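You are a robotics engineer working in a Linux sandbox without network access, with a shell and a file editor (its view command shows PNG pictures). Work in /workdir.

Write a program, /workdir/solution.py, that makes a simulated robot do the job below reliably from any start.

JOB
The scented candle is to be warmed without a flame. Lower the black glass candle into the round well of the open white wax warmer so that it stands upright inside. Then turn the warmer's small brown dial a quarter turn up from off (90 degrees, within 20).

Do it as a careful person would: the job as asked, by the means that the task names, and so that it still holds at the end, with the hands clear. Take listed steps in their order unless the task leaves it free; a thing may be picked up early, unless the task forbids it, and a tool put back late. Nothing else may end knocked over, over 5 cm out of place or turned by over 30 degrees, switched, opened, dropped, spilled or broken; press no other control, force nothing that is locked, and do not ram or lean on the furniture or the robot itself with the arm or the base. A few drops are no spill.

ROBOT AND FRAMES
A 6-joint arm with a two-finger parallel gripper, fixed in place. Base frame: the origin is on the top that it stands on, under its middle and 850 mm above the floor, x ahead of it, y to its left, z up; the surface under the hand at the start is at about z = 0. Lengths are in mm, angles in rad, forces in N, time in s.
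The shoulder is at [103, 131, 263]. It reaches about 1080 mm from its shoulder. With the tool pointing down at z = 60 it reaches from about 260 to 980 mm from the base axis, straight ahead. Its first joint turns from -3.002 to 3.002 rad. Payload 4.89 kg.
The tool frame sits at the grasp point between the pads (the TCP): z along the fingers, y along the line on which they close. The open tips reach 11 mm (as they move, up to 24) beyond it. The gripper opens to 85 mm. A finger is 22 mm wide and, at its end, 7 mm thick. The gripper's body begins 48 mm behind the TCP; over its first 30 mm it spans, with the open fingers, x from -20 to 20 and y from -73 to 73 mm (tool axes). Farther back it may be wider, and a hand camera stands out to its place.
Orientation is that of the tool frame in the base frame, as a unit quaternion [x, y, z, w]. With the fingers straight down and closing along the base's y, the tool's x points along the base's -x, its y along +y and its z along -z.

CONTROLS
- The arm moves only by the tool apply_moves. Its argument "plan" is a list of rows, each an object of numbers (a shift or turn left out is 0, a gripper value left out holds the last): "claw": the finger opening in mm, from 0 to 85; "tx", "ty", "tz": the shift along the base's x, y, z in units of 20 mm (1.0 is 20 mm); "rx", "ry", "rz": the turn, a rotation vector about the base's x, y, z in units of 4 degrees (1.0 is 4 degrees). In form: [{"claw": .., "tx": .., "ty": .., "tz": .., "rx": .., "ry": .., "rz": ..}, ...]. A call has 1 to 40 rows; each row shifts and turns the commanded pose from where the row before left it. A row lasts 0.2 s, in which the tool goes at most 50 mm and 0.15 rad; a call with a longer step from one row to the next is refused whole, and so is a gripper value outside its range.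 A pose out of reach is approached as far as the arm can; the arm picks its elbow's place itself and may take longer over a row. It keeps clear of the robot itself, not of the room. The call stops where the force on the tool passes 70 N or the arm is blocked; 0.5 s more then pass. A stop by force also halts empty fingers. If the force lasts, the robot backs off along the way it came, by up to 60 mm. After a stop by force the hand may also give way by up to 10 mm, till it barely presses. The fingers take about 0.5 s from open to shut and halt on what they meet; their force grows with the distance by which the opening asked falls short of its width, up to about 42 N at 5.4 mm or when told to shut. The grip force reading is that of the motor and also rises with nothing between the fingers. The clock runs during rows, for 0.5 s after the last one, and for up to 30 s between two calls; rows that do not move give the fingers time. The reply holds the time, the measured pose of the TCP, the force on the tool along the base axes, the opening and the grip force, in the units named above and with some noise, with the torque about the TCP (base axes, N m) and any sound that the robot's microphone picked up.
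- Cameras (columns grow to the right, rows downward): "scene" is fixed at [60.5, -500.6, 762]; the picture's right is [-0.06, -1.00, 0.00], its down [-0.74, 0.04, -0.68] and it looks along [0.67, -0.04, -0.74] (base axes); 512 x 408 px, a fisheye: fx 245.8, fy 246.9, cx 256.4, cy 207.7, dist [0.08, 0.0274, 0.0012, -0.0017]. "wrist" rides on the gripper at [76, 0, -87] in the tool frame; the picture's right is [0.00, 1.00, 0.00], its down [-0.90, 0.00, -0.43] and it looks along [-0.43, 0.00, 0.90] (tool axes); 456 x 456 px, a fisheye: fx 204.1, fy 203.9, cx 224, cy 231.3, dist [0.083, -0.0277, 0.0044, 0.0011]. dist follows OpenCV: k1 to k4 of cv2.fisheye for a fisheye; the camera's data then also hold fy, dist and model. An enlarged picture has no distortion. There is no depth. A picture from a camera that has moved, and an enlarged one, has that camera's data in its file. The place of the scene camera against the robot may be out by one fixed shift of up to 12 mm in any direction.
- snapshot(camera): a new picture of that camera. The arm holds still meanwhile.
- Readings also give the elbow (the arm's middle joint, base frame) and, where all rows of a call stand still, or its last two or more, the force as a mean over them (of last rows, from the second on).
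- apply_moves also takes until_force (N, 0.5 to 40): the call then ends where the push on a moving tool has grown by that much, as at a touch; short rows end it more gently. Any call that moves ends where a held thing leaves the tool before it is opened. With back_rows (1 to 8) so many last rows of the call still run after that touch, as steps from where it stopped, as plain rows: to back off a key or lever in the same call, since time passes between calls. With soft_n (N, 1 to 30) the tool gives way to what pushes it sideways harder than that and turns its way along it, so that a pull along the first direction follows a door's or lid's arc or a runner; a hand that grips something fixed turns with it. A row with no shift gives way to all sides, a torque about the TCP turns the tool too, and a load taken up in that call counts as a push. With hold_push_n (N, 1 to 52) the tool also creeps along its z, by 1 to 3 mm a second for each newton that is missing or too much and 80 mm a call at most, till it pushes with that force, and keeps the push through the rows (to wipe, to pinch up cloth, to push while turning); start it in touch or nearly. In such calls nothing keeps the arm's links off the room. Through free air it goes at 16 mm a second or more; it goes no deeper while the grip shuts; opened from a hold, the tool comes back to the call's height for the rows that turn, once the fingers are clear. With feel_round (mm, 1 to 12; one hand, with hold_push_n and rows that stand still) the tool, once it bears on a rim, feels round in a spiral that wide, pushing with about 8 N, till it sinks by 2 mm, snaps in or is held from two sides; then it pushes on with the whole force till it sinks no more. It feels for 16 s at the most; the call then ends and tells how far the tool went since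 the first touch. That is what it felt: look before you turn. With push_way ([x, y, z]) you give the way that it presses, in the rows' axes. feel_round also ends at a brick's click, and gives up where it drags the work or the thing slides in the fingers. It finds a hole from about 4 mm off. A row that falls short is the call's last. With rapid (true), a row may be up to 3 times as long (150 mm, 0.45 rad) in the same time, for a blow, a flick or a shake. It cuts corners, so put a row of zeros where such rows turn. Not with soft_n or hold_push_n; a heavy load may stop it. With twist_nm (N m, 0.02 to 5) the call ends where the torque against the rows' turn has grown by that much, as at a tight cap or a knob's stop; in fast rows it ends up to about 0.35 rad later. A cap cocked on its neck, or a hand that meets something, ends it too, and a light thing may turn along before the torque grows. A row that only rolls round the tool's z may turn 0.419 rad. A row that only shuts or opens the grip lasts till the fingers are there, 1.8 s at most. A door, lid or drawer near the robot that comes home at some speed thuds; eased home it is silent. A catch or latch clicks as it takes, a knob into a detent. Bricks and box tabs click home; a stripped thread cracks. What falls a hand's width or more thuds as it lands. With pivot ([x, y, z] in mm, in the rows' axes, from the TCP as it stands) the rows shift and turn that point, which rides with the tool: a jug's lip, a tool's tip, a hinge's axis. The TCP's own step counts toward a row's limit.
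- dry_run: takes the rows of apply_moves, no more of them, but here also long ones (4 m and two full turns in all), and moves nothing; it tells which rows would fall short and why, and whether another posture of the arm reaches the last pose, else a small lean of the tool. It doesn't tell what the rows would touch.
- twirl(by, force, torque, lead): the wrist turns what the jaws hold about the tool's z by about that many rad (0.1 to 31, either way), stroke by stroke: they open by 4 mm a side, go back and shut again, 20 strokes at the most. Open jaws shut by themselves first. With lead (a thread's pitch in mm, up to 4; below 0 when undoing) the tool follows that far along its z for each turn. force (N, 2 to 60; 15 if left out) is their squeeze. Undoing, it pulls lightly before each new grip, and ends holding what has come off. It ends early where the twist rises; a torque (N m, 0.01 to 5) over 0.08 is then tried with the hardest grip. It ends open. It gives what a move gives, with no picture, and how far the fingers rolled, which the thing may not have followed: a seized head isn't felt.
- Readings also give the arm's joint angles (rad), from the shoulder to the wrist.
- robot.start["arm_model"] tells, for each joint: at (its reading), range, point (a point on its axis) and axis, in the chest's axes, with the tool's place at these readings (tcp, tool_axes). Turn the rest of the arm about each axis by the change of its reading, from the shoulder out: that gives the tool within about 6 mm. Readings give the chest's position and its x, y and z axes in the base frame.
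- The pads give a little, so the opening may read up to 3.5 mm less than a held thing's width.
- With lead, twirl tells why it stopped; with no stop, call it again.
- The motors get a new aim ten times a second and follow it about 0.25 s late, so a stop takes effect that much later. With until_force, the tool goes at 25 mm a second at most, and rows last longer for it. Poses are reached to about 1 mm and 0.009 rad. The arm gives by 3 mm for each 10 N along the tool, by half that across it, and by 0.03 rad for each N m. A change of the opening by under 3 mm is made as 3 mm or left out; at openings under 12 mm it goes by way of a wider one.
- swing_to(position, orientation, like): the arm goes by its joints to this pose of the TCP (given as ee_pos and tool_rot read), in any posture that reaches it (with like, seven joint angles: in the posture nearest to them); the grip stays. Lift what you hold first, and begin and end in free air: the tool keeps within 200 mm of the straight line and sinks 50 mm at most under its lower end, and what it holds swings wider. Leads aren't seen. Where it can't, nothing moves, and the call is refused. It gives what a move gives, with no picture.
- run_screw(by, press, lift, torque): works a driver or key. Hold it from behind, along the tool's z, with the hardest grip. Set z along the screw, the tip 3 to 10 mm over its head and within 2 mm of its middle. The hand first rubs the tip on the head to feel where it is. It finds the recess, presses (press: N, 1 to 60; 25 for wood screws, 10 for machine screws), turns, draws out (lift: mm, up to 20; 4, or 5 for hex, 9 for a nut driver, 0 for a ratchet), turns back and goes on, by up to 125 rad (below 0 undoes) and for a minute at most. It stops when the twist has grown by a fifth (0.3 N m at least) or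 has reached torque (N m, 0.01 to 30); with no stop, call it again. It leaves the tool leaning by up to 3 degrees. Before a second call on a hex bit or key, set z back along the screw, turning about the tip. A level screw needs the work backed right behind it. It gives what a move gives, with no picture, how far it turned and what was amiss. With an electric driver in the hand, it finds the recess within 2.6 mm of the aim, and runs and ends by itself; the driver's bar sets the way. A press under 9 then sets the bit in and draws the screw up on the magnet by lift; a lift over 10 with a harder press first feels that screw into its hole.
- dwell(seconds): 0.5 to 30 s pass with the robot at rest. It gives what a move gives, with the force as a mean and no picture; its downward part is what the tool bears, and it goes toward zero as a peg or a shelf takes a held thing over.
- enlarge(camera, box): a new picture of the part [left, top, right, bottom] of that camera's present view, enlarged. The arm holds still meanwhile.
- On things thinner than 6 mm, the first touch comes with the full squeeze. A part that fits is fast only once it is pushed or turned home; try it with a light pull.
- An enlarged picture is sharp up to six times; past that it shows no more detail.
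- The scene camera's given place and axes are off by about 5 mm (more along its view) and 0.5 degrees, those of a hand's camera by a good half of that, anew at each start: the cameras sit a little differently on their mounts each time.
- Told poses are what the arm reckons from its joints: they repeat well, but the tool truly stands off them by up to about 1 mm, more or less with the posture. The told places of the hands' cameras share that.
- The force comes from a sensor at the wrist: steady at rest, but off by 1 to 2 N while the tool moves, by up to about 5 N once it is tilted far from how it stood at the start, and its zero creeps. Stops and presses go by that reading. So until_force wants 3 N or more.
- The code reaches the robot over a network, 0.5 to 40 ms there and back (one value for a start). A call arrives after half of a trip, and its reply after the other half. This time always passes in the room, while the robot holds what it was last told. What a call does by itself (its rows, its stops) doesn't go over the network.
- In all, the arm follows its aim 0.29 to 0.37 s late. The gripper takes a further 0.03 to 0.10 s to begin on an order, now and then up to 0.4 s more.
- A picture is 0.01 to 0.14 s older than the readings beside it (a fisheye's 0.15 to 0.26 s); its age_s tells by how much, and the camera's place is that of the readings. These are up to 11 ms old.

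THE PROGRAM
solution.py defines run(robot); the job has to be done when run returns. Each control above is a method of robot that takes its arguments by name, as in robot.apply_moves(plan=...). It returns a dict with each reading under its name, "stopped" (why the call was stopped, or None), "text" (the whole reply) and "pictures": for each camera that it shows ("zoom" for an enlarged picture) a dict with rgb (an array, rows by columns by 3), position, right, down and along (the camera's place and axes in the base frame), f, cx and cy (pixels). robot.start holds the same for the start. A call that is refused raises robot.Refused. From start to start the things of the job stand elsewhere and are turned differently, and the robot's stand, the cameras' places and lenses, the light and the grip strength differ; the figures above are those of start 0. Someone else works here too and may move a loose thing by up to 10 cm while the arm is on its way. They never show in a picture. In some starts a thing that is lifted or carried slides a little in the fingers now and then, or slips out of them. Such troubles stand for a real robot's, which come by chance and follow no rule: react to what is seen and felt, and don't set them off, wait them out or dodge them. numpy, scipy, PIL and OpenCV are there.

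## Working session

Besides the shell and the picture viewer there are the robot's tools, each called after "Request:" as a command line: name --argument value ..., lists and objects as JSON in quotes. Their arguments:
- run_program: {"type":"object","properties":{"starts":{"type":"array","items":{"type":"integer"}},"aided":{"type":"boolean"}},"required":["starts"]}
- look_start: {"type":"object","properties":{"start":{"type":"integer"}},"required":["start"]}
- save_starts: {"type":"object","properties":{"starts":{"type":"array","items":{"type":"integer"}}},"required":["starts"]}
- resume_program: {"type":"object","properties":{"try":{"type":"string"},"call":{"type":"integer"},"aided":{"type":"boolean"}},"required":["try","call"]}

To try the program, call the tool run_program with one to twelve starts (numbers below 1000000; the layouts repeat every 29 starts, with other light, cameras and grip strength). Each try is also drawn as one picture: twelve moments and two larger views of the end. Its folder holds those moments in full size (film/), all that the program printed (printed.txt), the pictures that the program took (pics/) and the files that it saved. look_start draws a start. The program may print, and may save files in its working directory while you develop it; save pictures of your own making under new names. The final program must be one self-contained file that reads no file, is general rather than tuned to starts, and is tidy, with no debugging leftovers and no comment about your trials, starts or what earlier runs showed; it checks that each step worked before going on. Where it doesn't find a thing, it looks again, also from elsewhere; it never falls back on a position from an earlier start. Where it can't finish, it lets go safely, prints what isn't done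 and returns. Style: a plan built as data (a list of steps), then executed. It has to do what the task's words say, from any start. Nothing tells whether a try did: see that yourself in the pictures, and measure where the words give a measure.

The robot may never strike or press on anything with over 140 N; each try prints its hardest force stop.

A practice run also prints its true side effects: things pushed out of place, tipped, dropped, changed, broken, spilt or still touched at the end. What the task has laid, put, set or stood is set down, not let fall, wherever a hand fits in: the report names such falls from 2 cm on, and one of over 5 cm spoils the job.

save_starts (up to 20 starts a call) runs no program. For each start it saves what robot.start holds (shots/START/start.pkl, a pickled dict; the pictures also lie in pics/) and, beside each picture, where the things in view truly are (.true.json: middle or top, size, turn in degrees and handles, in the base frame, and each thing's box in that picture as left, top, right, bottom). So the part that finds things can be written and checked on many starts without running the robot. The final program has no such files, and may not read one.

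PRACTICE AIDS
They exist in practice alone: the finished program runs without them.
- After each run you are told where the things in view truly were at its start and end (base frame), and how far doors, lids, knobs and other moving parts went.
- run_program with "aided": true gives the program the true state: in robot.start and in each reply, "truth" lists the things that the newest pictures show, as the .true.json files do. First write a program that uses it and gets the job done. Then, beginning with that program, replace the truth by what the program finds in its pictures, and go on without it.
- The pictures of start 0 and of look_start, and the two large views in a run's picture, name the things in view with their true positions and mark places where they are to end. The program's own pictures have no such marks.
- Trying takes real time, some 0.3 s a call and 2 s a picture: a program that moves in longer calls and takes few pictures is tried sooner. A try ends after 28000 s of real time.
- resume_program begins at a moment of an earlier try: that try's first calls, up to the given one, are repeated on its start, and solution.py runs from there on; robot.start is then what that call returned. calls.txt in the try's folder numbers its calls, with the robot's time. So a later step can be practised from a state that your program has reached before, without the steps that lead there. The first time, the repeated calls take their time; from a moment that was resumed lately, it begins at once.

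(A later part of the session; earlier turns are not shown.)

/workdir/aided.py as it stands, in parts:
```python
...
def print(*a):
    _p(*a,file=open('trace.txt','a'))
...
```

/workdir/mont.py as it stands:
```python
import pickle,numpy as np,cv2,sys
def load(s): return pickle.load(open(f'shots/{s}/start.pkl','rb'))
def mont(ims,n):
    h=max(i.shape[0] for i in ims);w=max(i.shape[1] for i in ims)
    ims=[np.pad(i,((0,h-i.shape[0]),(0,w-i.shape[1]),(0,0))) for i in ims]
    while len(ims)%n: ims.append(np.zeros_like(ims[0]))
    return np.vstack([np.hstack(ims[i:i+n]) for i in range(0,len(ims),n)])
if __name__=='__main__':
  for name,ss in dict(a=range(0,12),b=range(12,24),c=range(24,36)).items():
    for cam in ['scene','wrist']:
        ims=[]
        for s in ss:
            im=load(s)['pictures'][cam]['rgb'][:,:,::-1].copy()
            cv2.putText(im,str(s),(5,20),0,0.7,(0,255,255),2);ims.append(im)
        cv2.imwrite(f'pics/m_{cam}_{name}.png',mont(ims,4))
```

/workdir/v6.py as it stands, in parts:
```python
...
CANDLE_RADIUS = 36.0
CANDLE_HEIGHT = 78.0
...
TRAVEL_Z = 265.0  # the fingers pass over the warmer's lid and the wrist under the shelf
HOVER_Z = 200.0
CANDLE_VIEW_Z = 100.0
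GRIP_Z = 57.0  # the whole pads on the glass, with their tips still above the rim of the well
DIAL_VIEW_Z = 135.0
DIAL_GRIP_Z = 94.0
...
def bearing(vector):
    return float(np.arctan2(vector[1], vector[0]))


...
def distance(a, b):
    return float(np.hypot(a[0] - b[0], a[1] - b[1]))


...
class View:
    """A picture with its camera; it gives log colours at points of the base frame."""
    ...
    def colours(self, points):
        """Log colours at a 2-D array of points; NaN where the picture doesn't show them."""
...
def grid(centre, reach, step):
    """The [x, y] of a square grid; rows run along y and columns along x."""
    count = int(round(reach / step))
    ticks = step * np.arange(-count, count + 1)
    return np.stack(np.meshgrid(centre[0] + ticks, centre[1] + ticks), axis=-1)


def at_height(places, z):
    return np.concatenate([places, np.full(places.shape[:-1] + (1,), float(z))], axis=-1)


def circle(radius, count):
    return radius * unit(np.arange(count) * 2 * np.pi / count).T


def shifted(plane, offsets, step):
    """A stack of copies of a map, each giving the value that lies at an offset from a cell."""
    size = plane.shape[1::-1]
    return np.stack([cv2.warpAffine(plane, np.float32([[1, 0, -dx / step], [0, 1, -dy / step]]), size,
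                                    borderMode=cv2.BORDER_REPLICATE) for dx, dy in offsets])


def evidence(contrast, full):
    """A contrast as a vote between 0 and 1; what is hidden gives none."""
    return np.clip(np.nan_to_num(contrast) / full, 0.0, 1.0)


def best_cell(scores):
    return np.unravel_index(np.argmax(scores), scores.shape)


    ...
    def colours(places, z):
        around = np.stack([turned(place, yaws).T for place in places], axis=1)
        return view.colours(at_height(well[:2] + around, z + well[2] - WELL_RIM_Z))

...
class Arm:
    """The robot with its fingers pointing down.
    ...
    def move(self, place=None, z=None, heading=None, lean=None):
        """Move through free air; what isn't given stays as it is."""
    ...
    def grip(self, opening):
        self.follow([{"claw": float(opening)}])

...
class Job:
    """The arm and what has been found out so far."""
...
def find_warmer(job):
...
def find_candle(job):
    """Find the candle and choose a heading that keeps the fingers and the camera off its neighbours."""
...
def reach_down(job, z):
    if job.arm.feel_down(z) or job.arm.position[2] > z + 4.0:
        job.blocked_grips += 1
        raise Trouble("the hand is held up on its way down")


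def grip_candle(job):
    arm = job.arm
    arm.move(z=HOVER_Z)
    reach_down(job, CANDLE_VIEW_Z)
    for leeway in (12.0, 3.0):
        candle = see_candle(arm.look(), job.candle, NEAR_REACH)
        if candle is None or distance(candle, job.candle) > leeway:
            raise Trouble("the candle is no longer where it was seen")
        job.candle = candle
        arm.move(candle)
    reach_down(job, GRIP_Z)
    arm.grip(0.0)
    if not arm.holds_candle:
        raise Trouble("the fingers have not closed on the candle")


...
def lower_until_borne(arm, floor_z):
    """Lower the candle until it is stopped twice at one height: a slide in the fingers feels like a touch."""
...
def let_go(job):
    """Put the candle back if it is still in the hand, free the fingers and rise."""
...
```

View /tmp/a.png

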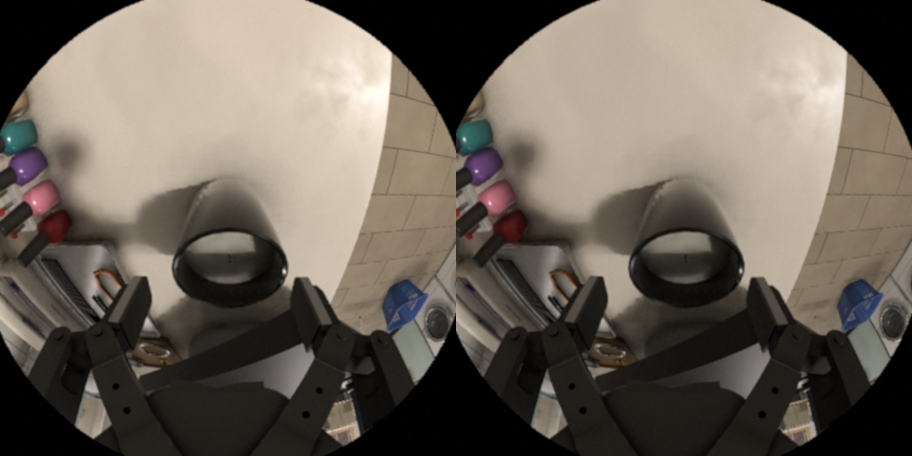

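```bash
cd /workdir && cat > ev7.py <<'E'
import glob,json,numpy as np,cv2,sys
from PIL import Image
from multiprocessing import Pool
G={'__name__':'builtins'}; exec(open('v6.py').read(),G); globals().update({k:v for k,v in G.items() if not k.startswith('__')})
def load(fn):
    c=json.load(open(fn[:-4]+'.json')); c={k:(np.array(v) if isinstance(v,list) else v) for k,v in c.items()}; c['rgb']=np.array(Image.open(fn).convert('RGB')); return c
DEPTHS=(0,6,10,14)
def score(view,around,reach,foot_z):
    step, rim_z = 2.0, foot_z + CANDLE_HEIGHT
    places = grid(around, reach + CANDLE_RADIUS + 10, step)
    grey = view.colours(at_height(places, rim_z)).mean(axis=-1)
    rim = np.min([shifted(grey, circle(CANDLE_RADIUS - inset, 24), step) for inset in (0.0, 2.0, 4.0)], axis=0)
    outside = shifted(grey, circle(CANDLE_RADIUS + 6, 24), step)
    out=[]
    for d in DEPTHS:
        g=view.colours(at_height(places, rim_z-d)).mean(axis=-1)
        wax = np.sort(shifted(g, circle(11.0, 8), step), axis=0)[3]
        s = evidence(wax - rim, 0.8).mean(axis=0) ** 3 * evidence(outside - rim, 0.8).mean(axis=0)
        s[np.linalg.norm(places - around, axis=-1) > reach] = 0.0
        c=best_cell(s); a=s[c]; p=places[c]
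        s[np.linalg.norm(places-p,axis=-1)<40]=0
        out.append((a,s.max(),*p))
    return out
def job(fn):
    c=load(fn); v=View(c)
    R=np.stack([c['right'],c['down'],c['along']],1)
    x=-0.43*R[:,2]-0.90*R[:,1]; z=0.90*R[:,2]-0.43*R[:,1]; tcp=c['position']-76*x+87*z
    lean=np.degrees(np.arcsin(-x[2]))
    if tcp[2]<70: return None
    if tcp[0]>700 and 190<tcp[2]<210: return ('well',fn,score(v,tcp[:2],27.3,60))
    if tcp[0]<620 and tcp[2]<210: return ('lean' if lean>5 else 'near',fn,score(v,tcp[:2],130,0))
    if tcp[2]>250: return ('far',fn,score(v,tcp[:2],350,0))
if __name__=='__main__':
    fs=sorted(sum((glob.glob(p+'/pics/*_wrist.png') for p in sys.argv[1:]),[]))
    res=[r for r in Pool(8).map(job,fs) if r]
    import pickle; pickle.dump(res,open('/tmp/ev7.pkl','wb'))
    for kind in ('near','lean','well','far'):
        A=np.array([r[2] for r in res if r[0]==kind])
        if not len(A): continue
        print(kind,len(A))
        for i,d in enumerate(DEPTHS):
            print(' d',d,'best hist',np.histogram(A[:,i,0],np.r_[0,.1,.2,.3,.36,.42,.5,.6,.7,.8,1.01])[0],'second max %.2f'%A[:,i,1].max())
E
nproc; time python ev7.py 'runs/013*' 'runs/014*' 'runs/011*' 'runs/023*' 'runs/008*'
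```

```text
2
near 114
 d 0 best hist [  0   0   1   1   0   0   2   0   3 107] second max 0.37
 d 6 best hist [  0   0   0   1   1   0   1   1   1 109] second max 0.37
 d 10 best hist [  0   0   0   1   0   1   1   1   1 109] second max 0.38
 d 14 best hist [  0   0   0   1   0   0   1   2   1 109] second max 0.39
lean 7
 d 0 best hist [0 0 0 3 2 2 0 0 0 0] second max 0.21
 d 6 best hist [0 0 0 0 1 2 4 0 0 0] second max 0.21
 d 10 best hist [0 0 0 1 6 0 0 0 0 0] second max 0.22
 d 14 best hist [0 0 0 0 0 1 5 1 0 0] second max 0.23
well 80
 d 0 best hist [27 10  2  1  0  0  0 11 29  0] second max 0.15
 d 6 best hist [28  9  2  1  0  0  0 10 29  1] second max 0.14
 d 10 best hist [30  8  2  0  0  0  0  8 31  1] second max 0.13
 d 14 best hist [31  7  2  0  0  0  0  8 31  1] second max 0.12
far 427
 d 0 best hist [  6 145  60   3   1   4  12  26  43 127] second max 0.30
 d 6 best hist [ 10 133  65   6   1   3   8  17  50 134] second max 0.30
 d 10 best hist [  8 130  71   5   1   3   9  13  52 135] second max 0.31
 d 14 best hist [ 11 129  69   4   1   4   9  12  53 135] second max 0.31
real	1m17.247s
user	2m14.287s
sys	0m17.021s
```

```bash
cd /workdir && python - <<'E'
s=open('v6.py').read()
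def rep(a,b):
    global s
    assert s.count(a)==1,(s.count(a),a)
    s=s.replace(a,b)
rep('''    reach_down(job, CANDLE_VIEW_Z)
''','''    reach_down(job, CANDLE_VIEW_Z + VIEW_RISE * arm.lean)
''')
rep('''CANDLE_VIEW_Z = 100.0
''','''CANDLE_VIEW_Z = 100.0
VIEW_RISE = 170.0  # per rad of lean, so that the camera still sees the wax over the candle's rim
''')
open('v6.py','w').write(s)
E
cat v6.py tracewrap2.txt > solution.py
```

```text
(no output)
```

Request:
resume_program --try "014_start136" --call 22

```text
start 136: the program ran to its end; ended at 206 s after 86 calls; force stops 0; side effects: none; picture: runs/024_start136/film.png
truly, at the start (base frame, mm): scented candle middle [200.0, -266.0, 39.0], turned 148.0 degrees; wax pot top [771.0, -134.0, 60.0], turned -45.0 degrees; wax warmer dial middle [718.0, -227.0, 61.0], turned to 0.0 degrees (shut 0.0, open 180.0); nail lamp thirty second button middle [544.0, 11.0, 98.0], slid to -0.0 (shut 0.0, open 4.0); nail lamp sixty second button middle [583.0, -29.0, 98.0], slid to -0.0 (shut 0.0, open 4.0); nail lamp middle [583.0, 11.0, 48.0], turned -45.0 degrees; nail tip stand middle [438.0, -56.0, 17.0], turned -45.0 degrees; uv steriliser start button middle [410.0, 85.0, 43.0], slid to -0.0 (shut 0.0, open 4.0); nail tip stand middle [509.0, -127.0, 17.0], turned -45.0 degrees; nail lamp plug middle [776.0, 98.0, 150.0], turned -45.0 degrees; nail polish bottle middle [414.0, -131.0, 38.0], turned -25.0 degrees; nail polish bottle middle [435.0, -152.0, 38.0], turned -45.0 degrees; nail polish bottle middle [389.0, -106.0, 38.0], turned -35.0 degrees; nail polish bottle middle [460.0, -177.0, 38.0], turned -35.0 degrees; nail polish bottle middle [364.0, -81.0, 38.0], turned -45.0 degrees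; wax warmer lid middle [823.0, -82.0, 172.0], turned to 88.0 degrees (shut 0.0, open 88.0)
truly, at the end (base frame, mm): scented candle middle [769.0, -139.0, 99.0], turned 55.0 degrees; wax pot top [771.0, -134.0, 60.0], turned -45.0 degrees; wax warmer dial middle [718.0, -227.0, 61.0], turned to 90.5 degrees (shut 0.0, open 180.0); brush soap bottle pump middle [670.0, -383.0, 171.0], slid to -0.0 (shut 0.0, open 13.0); wax warmer lid middle [822.0, -82.0, 172.0], turned to 88.0 degrees (shut 0.0, open 88.0); make-up brush middle [755.0, -404.0, 82.0], turned -45.0 degrees; wax warmer middle [750.0, -156.0, 49.0], turned -45.0 degrees; make-up brush middle [795.0, -393.0, 82.0], turned -45.0 degrees; brush soap bottle middle [675.0, -378.0, 73.0], turned -45.0 degrees; make-up brush middle [784.0, -433.0, 82.0], turned -45.0 degrees; soaking cup middle [622.0, -339.0, 35.0], turned -45.0 degrees; wax warmer plug middle [946.0, -72.0, 150.0], turned -45.0 degrees; nail lamp sixty second button middle [583.0, -29.0, 98.0], slid to -0.0 (shut 0.0, open 4.0); brush pot middle [778.0, -410.0, 43.0], turned -45.0 degrees; mouth guard middle [559.0, -240.0, 10.0], turned -45.0 degrees; brush washer start button middle [881.0, -338.0, 37.0], slid to -0.0 (shut 0.0, open 4.0)
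truly, parts that move: wax warmer dial turns from 0 (shut) to 180 (open) degrees: 0 at the start, 0 to 90.5 on the way, 90.5 at the end; nail lamp thirty second button slides from 0 (shut) to 4 (open) mm: -0 at the start, -0 to -0 on the way, -0 at the end; nail lamp sixty second button slides from 0 (shut) to 4 (open) mm: -0 at the start, -0 to -0 on the way, -0 at the end; uv steriliser start button slides from 0 (shut) to 4 (open) mm: -0 at the start, -0 to -0 on the way, -0 at the end; wax warmer lid turns from 0 (shut) to 88 (open) degrees: 88 at the start, 87.9 to 88 on the way, 88 at the end; brush soap bottle pump slides from 0 (shut) to 13 (open) mm: -0 at the start, -0 to -0 on the way, -0 at the end; brush washer start button slides from 0 (shut) to 4 (open) mm: -0 at the start, -0 to -0 on the way, -0 at the end
Could not lift the candle: the candle has slipped out of the fingers.
Done: the candle stands in the well and the dial is seen at 90 degrees.
```

```bash
cd /workdir && sed -E 's/stopped in row [0-9]+: the force on the tool changed[^|]*/TOUCH /; s/\| \[[^]]*\] \[.*, ([-0-9.]+)\] h/j6 \1 h/' runs/024_start136/trace.txt | cut -c1-150 | sed -n 8,52p; cat > pm2.py <<'E'
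import sys,glob,json,numpy as np,cv2
from mont import mont
d,out,n,sc=sys.argv[1],sys.argv[2],int(sys.argv[3]),float(sys.argv[4]); minlean=float(sys.argv[5])
ims=[]
for fn in sorted(glob.glob(d+'/pics/*_wrist.png')):
    c=json.load(open(fn[:-4]+'.json')); A,D=np.array(c['along']),np.array(c['down'])
    x=-0.43*A-0.9*D; z=0.9*A-0.43*D; t=np.array(c['position'])-76*x+87*z; lean=np.degrees(np.arcsin(-x[2]))
    if lean<minlean: continue
    im=cv2.resize(cv2.imread(fn),None,fx=sc,fy=sc,interpolation=cv2.INTER_AREA)
    cv2.putText(im,'%s %d,%d,%d h%d l%d'%(fn.split('/')[-1][:3],*t,np.degrees(np.arctan2(x[1],x[0]))%360,round(lean)),(3,13),0,0.42,(0,255,255),1); ims.append(im)
cv2.imwrite(out,mont(ims,n))
E
python pm2.py runs/024_start136 /tmp/a.png 4 0.66 5
```

```text
56.9 10  [231.1, -203.0, 264.9] [0.1, -1.8, -0.4] 85.3 0.1  j6 -2.724 h-104
65.5 40  [231.2, -202.5, 264.9] [-0.5, -0.7, -0.2] 85.3 0.1  j6 1.246 h35
69.7 18  [230.6, -202.6, 264.8] [-0.4, -0.9, 0.9] 85.3 0.0  j6 2.691 h-50
71.5 6  [230.8, -202.2, 200.2] [-0.5, -1.0, 0.6] 85.3 0.1  j6 2.691 h-50
76.5 22 5.0 [230.7, -202.9, 130.4] [-0.3, -1.6, 1.3] 85.3 0.1  j6 2.691 h-50
78.2 5  [225.6, -201.8, 130.4] [-0.6, -1.5, -0.1] 85.3 0.0  j6 2.676 h-50
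79.9 5  [224.8, -201.0, 130.0] [-0.1, -1.6, 0.1] 85.3 0.0  j6 2.672 h-50
85.1 23 5.0 [224.8, -201.2, 57.8] [0.0, -1.4, 1.0] 85.3 0.0  j6 2.672 h-50
86.7 1  [224.9, -201.0, 58.0] [-0.6, -1.2, 0.4] 71.1 40.8  j6 2.672 h-50
88.4 16  [225.1, -200.8, 134.9] [-0.2, -1.1, 0.7] 0.0 32.6 stopped in row 6: the held thing left the tool; the commanded pose is now the measured one 
89.4 1  [225.0, -200.8, 134.8] [-0.3, -1.6, 0.5] 10.9 0.0  j6 2.677 h-50
91.6 8  [225.2, -200.6, 265.6] [-0.7, -1.5, 0.1] 10.9 0.1  j6 2.677 h-50
93.0 1  [225.2, -200.6, 265.5] [-0.9, -1.5, 0.2] 85.3 0.1  j6 2.677 h-50
94.8 6  [225.5, -200.6, 265.4] [0.4, -1.6, -0.5] 85.3 0.1  j6 2.587 h-50
96.4 5  [225.3, -200.6, 264.4] [0.5, -1.4, -0.4] 85.3 0.0  j6 2.588 h-50
105.2 40  [225.1, -201.0, 264.9] [0.1, -0.8, -1.0] 85.3 0.1  j6 -1.312 h173
108.2 12  [225.2, -200.9, 264.5] [0.5, -0.9, -0.9] 85.3 0.1  j6 -2.21 h-135
110.7 9  [232.0, -200.4, 264.5] [-0.3, -1.2, -0.1] 85.3 0.0  j6 -2.669 h-107
119.3 40  [231.7, -200.3, 264.7] [-0.3, -0.9, 0.1] 85.3 0.0  j6 1.339 h30
123.3 17  [231.5, -200.6, 264.2] [0.0, -1.1, 1.3] 85.3 0.0  j6 2.684 h-49
125.2 6  [231.3, -200.2, 200.2] [-0.4, -1.5, 1.3] 85.3 0.1  j6 2.693 h-49
130.2 22 5.0 [231.7, -200.8, 130.0] [0.1, -0.4, 0.7] 85.3 0.0  j6 2.691 h-49
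131.8 5  [225.8, -199.0, 130.1] [-0.2, -1.6, 0.8] 85.3 0.0  j6 2.674 h-49
133.5 5  [225.4, -199.8, 129.8] [0.3, -1.1, 0.6] 85.3 0.1  j6 2.672 h-49
138.7 23 5.0 [225.3, -200.0, 58.2] [-0.4, -1.1, 0.0] 85.3 0.0  j6 2.674 h-49
140.3 1  [225.4, -200.1, 58.6] [-0.4, -1.1, 4.1] 70.4 41.2  j6 2.67 h-49
144.2 16  [225.5, -199.3, 264.3] [-0.3, -1.0, -2.3] 70.4 40.7  j6 2.67 h-49
slide 10
152.8 40  [569.1, -71.1, 264.7] [0.5, 0.1, -3.9] 70.4 40.8  j6 -0.309 h173
155.8 12  [647.6, -41.7, 264.3] [0.6, -0.7, -2.7] 70.4 40.8  j6 -1.147 h-135
159.1 13  [775.2, -134.2, 264.3] [0.2, -0.3, -2.6] 70.4 40.6  j6 -1.211 h-135
161.3 8  [775.7, -133.8, 199.9] [0.5, 0.5, -3.0] 70.4 40.7  j6 -1.211 h-135
162.9 5  [774.1, -133.8, 200.0] [0.7, 0.4, -2.9] 70.4 41.0  j6 -1.211 h-135
167.3 28 5.0 [774.4, -133.7, 136.9] [1.0, -0.6, -2.5] 70.4 40.9 TOUCH j6 -1.21 h-135
168.5 12 5.0 [774.0, -133.6, 137.1] [1.2, -0.3, -3.0] 70.4 40.9 TOUCH j6 -1.21 h-135
169.5 1  [774.0, -133.6, 137.1] [1.0, -0.2, -0.7] 85.3 0.0  j6 -1.21 h-135
171.3 6  [773.8, -133.1, 200.6] [0.2, -0.5, -0.8] 85.3 0.0  j6 -1.159 h-135
173.5 8  [720.7, -226.4, 200.2] [1.1, -0.1, -0.2] 85.3 0.0  j6 -1.312 h-135
174.7 1  [720.7, -226.3, 200.0] [0.9, -0.1, -0.4] 17.3 0.0  j6 -1.312 h-135
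179.3 20  [720.7, -226.1, 134.5] [0.7, -0.6, -0.1] 17.3 0.1  j6 0.26 h135
180.9 5  [720.7, -226.1, 134.5] [0.2, -0.9, -0.2] 17.3 0.1  j6 0.269 h135
186.2 20  [721.0, -226.0, 134.2] [0.2, -0.6, -0.6] 17.7 0.0  j6 -1.307 h-135
188.4 5  [717.8, -227.8, 134.2] [0.7, -0.1, -0.9] 17.3 0.2  j6 -1.312 h-135
191.7 17 3.5 [717.9, -227.7, 93.9] [0.2, 0.2, 0.9] 17.7 0.1 TOUCH j6 -1.309 h-135
192.7 1  [717.8, -227.5, 94.2] [-0.7, 0.4, 1.3] 6.1 40.0  j6 -1.309 h-135
```

View /tmp/a.png

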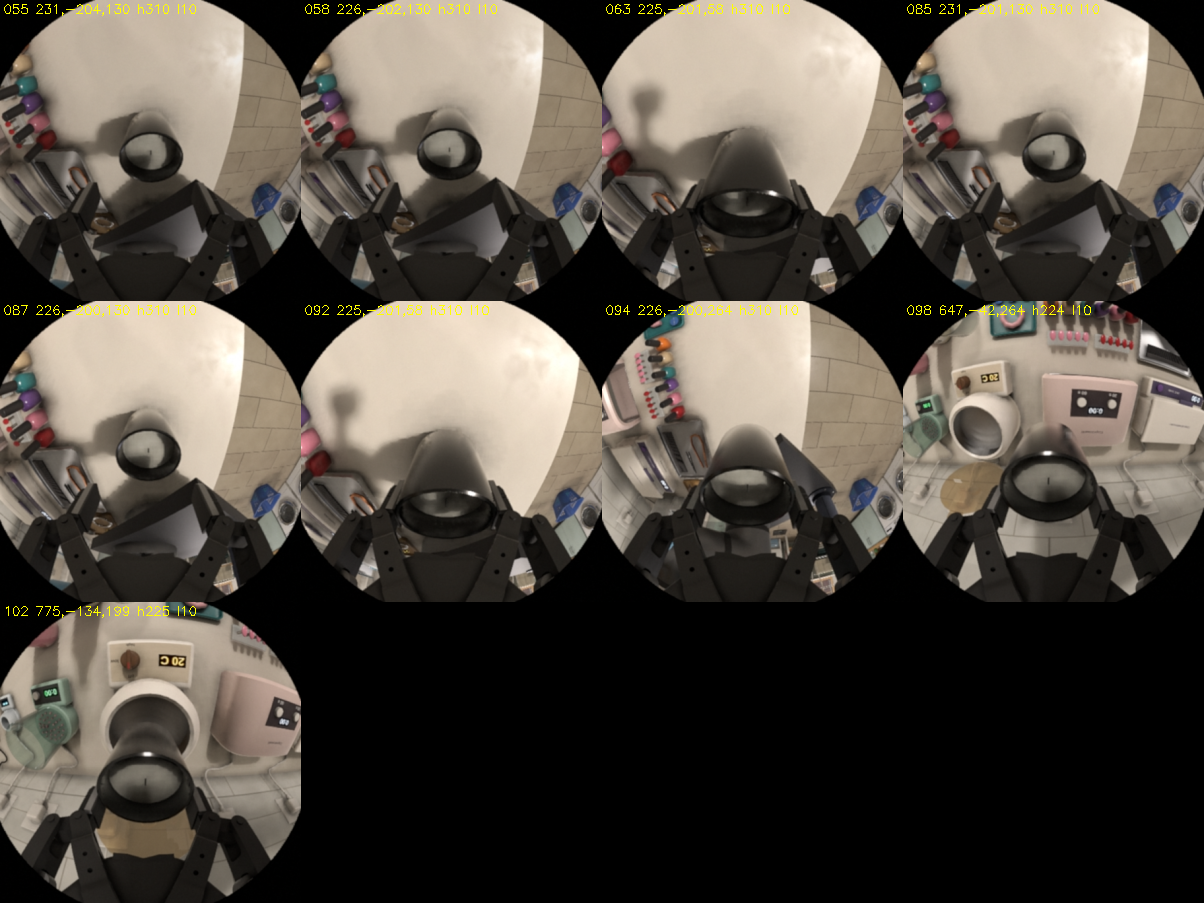

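```bash
cd /workdir && grep -h slide runs/015_start136/trace.txt; python - <<'E'
import glob,json,numpy as np,cv2
from PIL import Image
G={'__name__':'builtins'}; exec(open('v6.py').read(),G)
def load(fn):
    c=json.load(open(fn[:-4]+'.json')); c={k:(np.array(v) if isinstance(v,list) else v) for k,v in c.items()}; c['rgb']=np.array(Image.open(fn).convert('RGB')); return c
fs=[f for f in sorted(glob.glob('runs/024_start136/pics/*_wrist.png')) if np.hypot(*(load(f)['position'][:2]-(200,-230)))<130 and load(f)['position'][2]>300]
print(fs)
ims=[]
for z in (0,100):
    v=G['View'](load(fs[0])); g=G['grid']((200,-170),250,1.0)
    im=np.nan_to_num(np.exp(v.colours(G['at_height'](g,z)))-6).clip(0,255)**0.6*255**0.4
    im=im.astype(np.uint8)[::-1,:,::-1].copy()
    for x in range(0,451,50): cv2.line(im,(x+50,0),(x+50,500),(0,160,160),1); cv2.putText(im,str(x),(x+52,12),0,.4,(0,0,255))
    for y in range(-400,81,50): cv2.line(im,(0,80-y),(500,80-y),(0,160,160),1); cv2.putText(im,str(y),(2,78-y),0,.4,(0,0,255))
    cv2.circle(im,(110,80),276,(255,0,0),1)
    ims.append(im)
cv2.imwrite('/tmp/a.png',np.hstack(ims))
E
```

```text
slide 0
['runs/024_start136/pics/030_wrist.png', 'runs/024_start136/pics/045_wrist.png', 'runs/024_start136/pics/071_wrist.png', 'runs/024_start136/pics/075_wrist.png', 'runs/024_start136/pics/094_wrist.png']
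```

View /tmp/a.png

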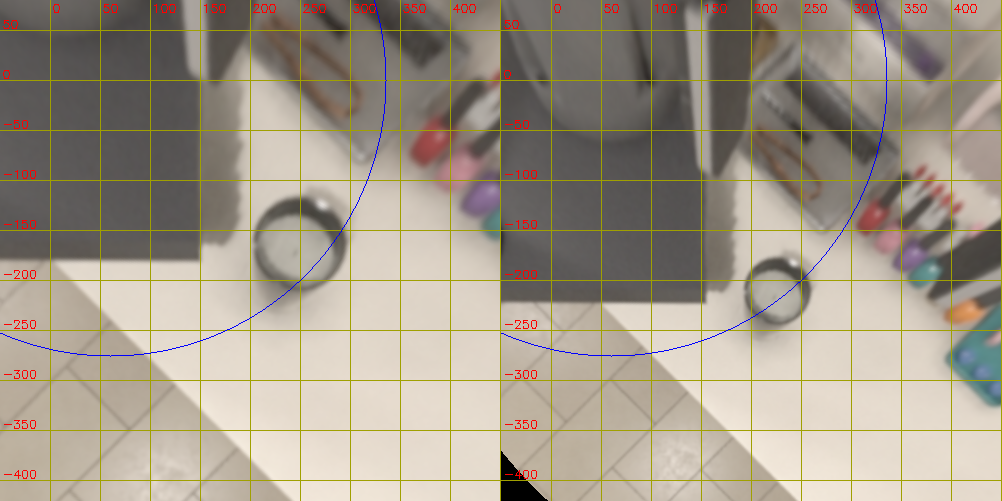

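```bash
cd /workdir && cat > harness.txt <<'E'


_run3 = run
def run(robot):
    import zlib
    TARGETS = {TARGETS}
    job = Job(Arm(robot)); arm = job.arm
    find_warmer(job)
    find_candle(job)
    key = min(TARGETS, key=lambda k: distance(k, job.candle))
    target = np.array(TARGETS[key], float)
    for attempt in range(5):
        try:
            if attempt:
                find_candle(job)
            job.grip_heading = bearing(target - arm.shoulder_axis)
            arm.move(job.candle, heading=job.grip_heading, lean=np.radians(24))
            grip_candle(job)
            arm.move(z=200)
            arm.move(target)
            job.candle = target
            print('harness: set down at', target, lower_until_borne(arm, 0.0), arm.position)
            arm.grip(85); arm.move(z=TRAVEL_Z); arm.move((450, -200), lean=0.0, heading=np.pi)
            break
        except Trouble as t:
            print('harness:', t); let_go(job)
    class Proxy:
        Refused = robot.Refused
        start = dict(robot.start, **arm.reading)
        def __getattr__(self, n): return getattr(robot, n)
    _run3(Proxy())
E
sed 's/{TARGETS}/{(217,-255):(205,-165),(273,-262):(235,-135),(297,-191):(196,-222),(191,-281):(135,-268)}/' harness.txt > /tmp/h.txt; cat v6.py tracewrap2.txt /tmp/h.txt > solution.py
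```

```text
(no output)
```

Request:
run_program --starts '[123,134,142,0]'

```text
start 123: the program ran to its end; ended at 203 s after 98 calls; force stops 0; side effects: none; picture: runs/025_start123/film.png
truly, at the start (base frame, mm): scented candle middle [217.0, -255.0, 39.0], turned 162.0 degrees; wax pot top [771.0, -134.0, 60.0], turned -45.0 degrees; wax warmer dial middle [718.0, -227.0, 61.0], turned to 0.0 degrees (shut 0.0, open 180.0); nail polish bottle middle [460.0, -177.0, 38.0], turned -35.0 degrees; nail polish bottle middle [435.0, -152.0, 38.0], turned -45.0 degrees; nail polish bottle middle [484.0, -202.0, 38.0], turned -25.0 degrees; cleaning tablet middle [497.0, -260.0, 7.0], turned -45.0 degrees; nail polish bottle middle [414.0, -131.0, 38.0], turned -25.0 degrees; cleaning tablet middle [518.0, -281.0, 7.0], turned -45.0 degrees; nail polish bottle middle [389.0, -106.0, 38.0], turned -35.0 degrees; cleaning tablet middle [540.0, -302.0, 7.0], turned -45.0 degrees; nail polish bottle middle [364.0, -81.0, 38.0], turned -45.0 degrees; brush soap bottle pump middle [670.0, -383.0, 171.0], slid to -0.0 (shut 0.0, open 13.0); mouth guard dish middle [541.0, -258.0, 6.0], turned -45.0 degrees; mouth guard middle [559.0, -240.0, 10.0], turned -45.0 degrees
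truly, at the end (base frame, mm): scented candle middle [772.0, -135.0, 99.0], turned 74.0 degrees; wax pot top [771.0, -134.0, 60.0], turned -45.0 degrees; wax warmer dial middle [718.0, -227.0, 61.0], turned to 90.8 degrees (shut 0.0, open 180.0); brush soap bottle pump middle [670.0, -383.0, 171.0], slid to -0.0 (shut 0.0, open 13.0); wax warmer lid middle [822.0, -83.0, 172.0], turned to 88.0 degrees (shut 0.0, open 88.0); make-up brush middle [755.0, -405.0, 82.0], turned -45.0 degrees; wax warmer middle [750.0, -156.0, 49.0], turned -45.0 degrees; make-up brush middle [795.0, -393.0, 82.0], turned -45.0 degrees; brush soap bottle middle [675.0, -378.0, 73.0], turned -45.0 degrees; make-up brush middle [784.0, -433.0, 82.0], turned -45.0 degrees; soaking cup middle [622.0, -339.0, 35.0], turned -45.0 degrees; wax warmer plug middle [946.0, -72.0, 150.0], turned -45.0 degrees; nail lamp sixty second button middle [583.0, -29.0, 98.0], slid to -0.0 (shut 0.0, open 4.0); brush pot middle [778.0, -410.0, 43.0], turned -45.0 degrees; mouth guard middle [559.0, -240.0, 10.0], turned -45.0 degrees; brush washer start button middle [880.0, -339.0, 37.0], slid to -0.0 (shut 0.0, open 4.0)
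truly, parts that move: wax warmer dial turns from 0 (shut) to 180 (open) degrees: 0 at the start, 0 to 90.8 on the way, 90.8 at the end; brush soap bottle pump slides from 0 (shut) to 13 (open) mm: -0 at the start, -0 to -0 on the way, -0 at the end; wax warmer lid turns from 0 (shut) to 88 (open) degrees: 88 at the start, 88 to 88 on the way, 88 at the end; nail lamp sixty second button slides from 0 (shut) to 4 (open) mm: -0 at the start, -0 to -0 on the way, -0 at the end; nail lamp thirty second button slides from 0 (shut) to 4 (open) mm: -0 at the start, -0 to -0 on the way, -0 at the end; uv steriliser start button slides from 0 (shut) to 4 (open) mm: -0 at the start, -0 to -0 on the way, -0 at the end; brush washer start button slides from 0 (shut) to 4 (open) mm: -0 at the start, -0 to -0 on the way, -0 at the end
harness: set down at [ 205. -165.] True [ 205.  -164.5   56.4]
Done: the candle stands in the well and the dial is seen at 92 degrees.

start 134: the program ran to its end; ended at 194 s after 96 calls; force stops 0; side effects: none; picture: runs/025_start134/film.png
truly, at the start (base frame, mm): scented candle middle [273.0, -262.0, 39.0], turned 108.0 degrees; wax pot top [806.0, -169.0, 60.0], turned -45.0 degrees; wax warmer dial middle [753.0, -262.0, 61.0], turned to 0.0 degrees (shut 0.0, open 180.0); nail lamp thirty second button middle [579.0, -24.0, 98.0], slid to -0.0 (shut 0.0, open 4.0); nail lamp sixty second button middle [619.0, -64.0, 98.0], slid to -0.0 (shut 0.0, open 4.0); uv steriliser start button middle [445.0, 50.0, 43.0], slid to -0.0 (shut 0.0, open 4.0); nail polish bottle middle [400.0, -117.0, 38.0], turned -45.0 degrees; clay mask tube middle [627.0, 66.0, 660.0], turned 141.0 degrees; nail lamp middle [619.0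, -24.0, 48.0], turned -45.0 degrees; day cream jar middle [686.0, 26.0, 624.0], turned -45.0 degrees; nail polish bottle middle [424.0, -141.0, 38.0], turned -35.0 degrees; cotton buds box middle [571.0, 136.0, 643.0], turned -47.0 degrees; nail tip stand middle [474.0, -92.0, 17.0], turned -45.0 degrees; nail polish bottle middle [449.0, -166.0, 38.0], turned -25.0 degrees; night cream jar middle [511.0, 198.0, 624.0], turned -47.0 degrees; nail polish bottle middle [470.0, -187.0, 38.0], turned -45.0 degrees
truly, at the end (base frame, mm): scented candle middle [807.0, -170.0, 99.0], turned 18.0 degrees; wax pot top [806.0, -169.0, 60.0], turned -45.0 degrees; wax warmer dial middle [753.0, -262.0, 61.0], turned to 90.2 degrees (shut 0.0, open 180.0); brush soap bottle pump middle [706.0, -418.0, 171.0], slid to -0.0 (shut 0.0, open 13.0); wax warmer lid middle [858.0, -118.0, 172.0], turned to 88.0 degrees (shut 0.0, open 88.0); make-up brush middle [790.0, -440.0, 82.0], turned -45.0 degrees; wax warmer middle [785.0, -191.0, 49.0], turned -45.0 degrees; make-up brush middle [830.0, -428.0, 82.0], turned -45.0 degrees; brush soap bottle middle [711.0, -413.0, 73.0], turned -45.0 degrees; make-up brush middle [820.0, -468.0, 82.0], turned -45.0 degrees; soaking cup middle [658.0, -375.0, 35.0], turned -45.0 degrees; wax warmer plug middle [982.0, -107.0, 150.0], turned -45.0 degrees; nail lamp sixty second button middle [619.0, -64.0, 98.0], slid to -0.0 (shut 0.0, open 4.0); brush pot middle [813.0, -445.0, 43.0], turned -45.0 degrees; mouth guard middle [594.0, -276.0, 10.0], turned -45.0 degrees; brush washer start button middle [916.0, -374.0, 37.0], slid to -0.0 (shut 0.0, open 4.0)
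truly, parts that move: wax warmer dial turns from 0 (shut) to 180 (open) degrees: 0 at the start, 0 to 90.2 on the way, 90.2 at the end; nail lamp thirty second button slides from 0 (shut) to 4 (open) mm: -0 at the start, -0 to -0 on the way, -0 at the end; nail lamp sixty second button slides from 0 (shut) to 4 (open) mm: -0 at the start, -0 to -0 on the way, -0 at the end; uv steriliser start button slides from 0 (shut) to 4 (open) mm: -0 at the start, -0 to -0 on the way, -0 at the end; brush soap bottle pump slides from 0 (shut) to 13 (open) mm: -0 at the start, -0 to -0 on the way, -0 at the end; wax warmer lid turns from 0 (shut) to 88 (open) degrees: 88 at the start, 88 to 88 on the way, 88 at the end; brush washer start button slides from 0 (shut) to 4 (open) mm: -0 at the start, -0 to -0 on the way, -0 at the end
harness: set down at [ 235. -135.] True [ 234.1 -134.7   56.1]
Done: the candle stands in the well and the dial is seen at 90 degrees.

start 142: the program ran to its end; ended at 240 s after 110 calls; force stops 0; side effects: none; picture: runs/025_start142/film.png
truly, at the start (base frame, mm): scented candle middle [297.0, -191.0, 39.0], turned 156.0 degrees; wax pot top [774.0, -188.0, 60.0], turned -141.0 degrees; wax warmer dial middle [688.0, -125.0, 61.0], turned to 0.0 degrees (shut 0.0, open 180.0); nail polish bottle middle [460.0, -177.0, 38.0], turned -35.0 degrees; nail polish bottle middle [484.0, -202.0, 38.0], turned -25.0 degrees; nail polish bottle middle [435.0, -152.0, 38.0], turned -45.0 degrees; nail polish bottle middle [414.0, -131.0, 38.0], turned -25.0 degrees; nail polish bottle middle [389.0, -106.0, 38.0], turned -35.0 degrees; brush soap bottle pump middle [670.0, -383.0, 171.0], slid to -0.0 (shut 0.0,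 open 13.0); cleaning tablet middle [497.0, -260.0, 7.0], turned -45.0 degrees; cleaning tablet middle [518.0, -281.0, 7.0], turned -45.0 degrees; nail tip stand middle [509.0, -127.0, 17.0], turned -45.0 degrees; nail polish bottle middle [364.0, -81.0, 38.0], turned -45.0 degrees; nail lamp sixty second button middle [583.0, -29.0, 98.0], slid to -0.0 (shut 0.0, open 4.0); mouth guard middle [559.0, -240.0, 10.0], turned -45.0 degrees; mouth guard dish middle [541.0, -258.0, 6.0], turned -45.0 degrees
truly, at the end (base frame, mm): scented candle middle [776.0, -188.0, 99.0], turned -13.0 degrees; wax pot top [774.0, -188.0, 60.0], turned -141.0 degrees; wax warmer dial middle [687.0, -125.0, 61.0], turned to 90.2 degrees (shut 0.0, open 180.0); wax warmer lid middle [819.0, -245.0, 172.0], turned to 87.5 degrees (shut 0.0, open 88.0); nail lamp sixty second button middle [583.0, -29.0, 98.0], slid to -0.0 (shut 0.0, open 4.0); wax warmer middle [755.0, -165.0, 49.0], turned -141.0 degrees; nail lamp thirty second button middle [544.0, 11.0, 98.0], slid to -0.0 (shut 0.0, open 4.0); nail lamp plug middle [776.0, 98.0, 150.0], turned -45.0 degrees; nail lamp middle [583.0, 11.0, 48.0], turned -45.0 degrees; brush soap bottle pump middle [670.0, -383.0, 171.0], slid to -0.0 (shut 0.0, open 13.0); wax warmer plug middle [946.0, -72.0, 150.0], turned -45.0 degrees; wax warmer cord middle [874.0, -172.0, 58.0]; nail tip stand middle [509.0, -127.0, 17.0], turned -45.0 degrees; mouth guard middle [559.0, -240.0, 10.0], turned -45.0 degrees; nail lamp cord middle [730.0, 83.0, 29.0]; brush soap bottle middle [675.0, -378.0, 73.0], turned -45.0 degrees
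truly, parts that move: wax warmer dial turns from 0 (shut) to 180 (open) degrees: 0 at the start, 0 to 90.2 on the way, 90.2 at the end; brush soap bottle pump slides from 0 (shut) to 13 (open) mm: -0 at the start, -0 to -0 on the way, -0 at the end; nail lamp sixty second button slides from 0 (shut) to 4 (open) mm: -0 at the start, -0 to -0 on the way, -0 at the end; wax warmer lid turns from 0 (shut) to 88 (open) degrees: 87.5 at the start, 87.5 to 87.5 on the way, 87.5 at the end; nail lamp thirty second button slides from 0 (shut) to 4 (open) mm: -0 at the start, -0 to -0 on the way, -0 at the end; brush washer start button slides from 0 (shut) to 4 (open) mm: -0 at the start, -0 to -0 on the way, -0 at the end
harness: the hand is held up on its way down
harness: set down at [ 196. -222.] True [ 196.3 -221.4   56.2]
Done: the candle stands in the well and the dial is seen at 90 degrees.

start 0: the program ran to its end; ended at 252 s after 114 calls; force stops 0; side effects: none; picture: runs/025_start0/film.png
truly, at the start (base frame, mm): scented candle middle [191.0, -281.0, 39.0], turned 94.0 degrees; wax pot top [771.0, -134.0, 60.0], turned -45.0 degrees; wax warmer dial middle [718.0, -227.0, 61.0], turned to 0.0 degrees (shut 0.0, open 180.0); nail lamp sixty second button middle [583.0, -29.0, 98.0], slid to -0.0 (shut 0.0, open 4.0); nail lamp thirty second button middle [544.0, 11.0, 98.0], slid to -0.0 (shut 0.0, open 4.0); day cream jar middle [651.0, 61.0, 624.0], turned -45.0 degrees; nail lamp middle [583.0, 11.0, 48.0], turned -45.0 degrees; clay mask tube middle [591.0, 101.0, 660.0], turned 141.0 degrees; nail lamp plug middle [776.0, 98.0, 150.0], turned -45.0 degrees; night cream jar middle [699.0, 110.0, 624.0], turned -47.0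 degrees; wax warmer lid middle [823.0, -83.0, 172.0], turned to 88.0 degrees (shut 0.0, open 88.0); toothpaste tube middle [690.0, 5.0, 675.0], turned -50.0 degrees; serum bottle middle [722.0, 38.0, 655.0], turned -41.0 degrees; cotton buds box middle [536.0, 171.0, 643.0], turned -47.0 degrees; uv steriliser plug middle [607.0, 267.0, 150.0], turned -45.0 degrees; night cream jar middle [799.0, 19.0, 624.0], turned 132.0 degrees
truly, at the end (base frame, mm): scented candle middle [770.0, -136.0, 99.0], turned 34.0 degrees; wax pot top [770.0, -135.0, 60.0], turned -45.0 degrees; wax warmer dial middle [718.0, -228.0, 61.0], turned to 90.9 degrees (shut 0.0, open 180.0); brush soap bottle pump middle [670.0, -383.0, 171.0], slid to -0.0 (shut 0.0, open 13.0); wax warmer lid middle [822.0, -83.0, 172.0], turned to 88.0 degrees (shut 0.0, open 88.0); make-up brush middle [755.0, -405.0, 82.0], turned -45.0 degrees; wax warmer middle [749.0, -156.0, 49.0], turned -45.0 degrees; make-up brush middle [795.0, -393.0, 82.0], turned -45.0 degrees; brush soap bottle middle [675.0, -378.0, 73.0], turned -45.0 degrees; make-up brush middle [784.0, -433.0, 82.0], turned -45.0 degrees; soaking cup middle [622.0, -339.0, 35.0], turned -45.0 degrees; nail lamp sixty second button middle [583.0, -29.0, 98.0], slid to -0.0 (shut 0.0, open 4.0); wax warmer plug middle [946.0, -72.0, 150.0], turned -45.0 degrees; brush pot middle [778.0, -410.0, 43.0], turned -45.0 degrees; mouth guard middle [559.0, -240.0, 10.0], turned -45.0 degrees; brush washer start button middle [880.0, -339.0, 37.0], slid to -0.0 (shut 0.0, open 4.0)
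truly, parts that move: wax warmer dial turns from 0 (shut) to 180 (open) degrees: 0 at the start, 0 to 90.9 on the way, 90.9 at the end; nail lamp sixty second button slides from 0 (shut) to 4 (open) mm: -0 at the start, -0 to -0 on the way, -0 at the end; nail lamp thirty second button slides from 0 (shut) to 4 (open) mm: -0 at the start, -0 to -0 on the way, -0 at the end; wax warmer lid turns from 0 (shut) to 88 (open) degrees: 88 at the start, 88 to 88 on the way, 88 at the end; uv steriliser start button slides from 0 (shut) to 4 (open) mm: -0 at the start, -0 to -0 on the way, -0 at the end; brush soap bottle pump slides from 0 (shut) to 13 (open) mm: -0 at the start, -0 to -0 on the way, -0 at the end; brush washer start button slides from 0 (shut) to 4 (open) mm: -0 at the start, -0 to -0 on the way, -0 at the end
harness: the hand is held up on its way down
harness: set down at [ 135. -268.] True [ 134.6 -267.9   58.5]
Done: the candle stands in the well and the dial is seen at 90 degrees.
```

```bash
cd /workdir && for d in runs/025_*; do echo $d; sed -E 's/stopped in row [0-9]+: the force on the tool changed[^|]*/TOUCH /; s/\| \[[^]]*\] \[.*, ([-0-9.]+)\] h/j6 \1 h/' $d/trace.txt | grep -E 'TOUCH|slide|stopped' | cut -c1-130; done; python pm2.py runs/025_start123 /tmp/a.png 7 0.5 5;  python pm2.py runs/025_start0 /tmp/b.png 7 0.5 5; python pm2.py runs/025_start142 /tmp/c.png 7 0.5 5; python -c "
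import cv2,numpy as np
cv2.imwrite('/tmp/a.png',np.vstack([cv2.imread('/tmp/%s.png'%n) for n in 'abc']))"; python ev7.py 'runs/024*' 'runs/025*' | grep -A1 -E '^(lean|well)'
```

```text
runs/025_start0
slide 0
212.2 28 5.0 [773.2, -134.7, 117.5] [0.8, 0.5, -1.9] 70.7 41.5 TOUCH j6 -1.211 h-135
213.4 8 5.0 [773.2, -134.7, 117.5] [0.5, 0.8, -2.1] 70.7 41.8 TOUCH j6 -1.211 h-135
237.2 17 3.5 [716.5, -229.3, 94.7] [-0.4, 0.1, 1.4] 16.4 0.4 TOUCH j6 -1.304 h-136
runs/025_start123
slide 0
162.2 28 5.0 [772.9, -133.0, 116.8] [-0.7, -0.8, -1.2] 70.4 22.3 TOUCH j6 -1.3 h-135
163.3 7 5.0 [773.0, -132.9, 116.8] [-0.7, -1.2, -1.3] 70.4 23.1 TOUCH j6 -1.3 h-135
188.4 17 3.5 [718.3, -227.1, 94.1] [0.2, 0.1, 1.4] 17.6 0.3 TOUCH j6 -1.314 h-135
runs/025_start134
slide 2
154.4 28 5.0 [807.0, -169.4, 130.9] [0.7, -0.3, -3.5] 70.4 21.8 TOUCH j6 -1.269 h-135
155.7 11 5.0 [807.0, -169.3, 130.9] [0.6, -0.2, -3.5] 70.4 21.9 TOUCH j6 -1.269 h-135
179.6 17 3.5 [753.4, -262.1, 94.3] [-0.3, 0.4, 0.7] 16.8 0.2 TOUCH j6 -1.326 h-135
runs/025_start142
slide 0
195.6 28 5.0 [774.5, -186.1, 116.1] [0.1, 0.1, -2.8] 71.0 28.7 TOUCH j6 0.494 h128
196.8 7 5.0 [774.7, -186.1, 116.1] [-0.2, 0.0, -2.6] 71.0 28.8 TOUCH j6 0.494 h128
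220.6 17 3.5 [687.7, -125.8, 93.7] [0.1, 0.1, 0.3] 16.3 0.1 TOUCH j6 0.492 h128
lean 24
 d 0 best hist [ 0  0  0  0  0  0  0  0  0 24] second max 0.23
--
well 10
 d 0 best hist [5 0 0 0 0 0 0 0 5 0] second max 0.03
```

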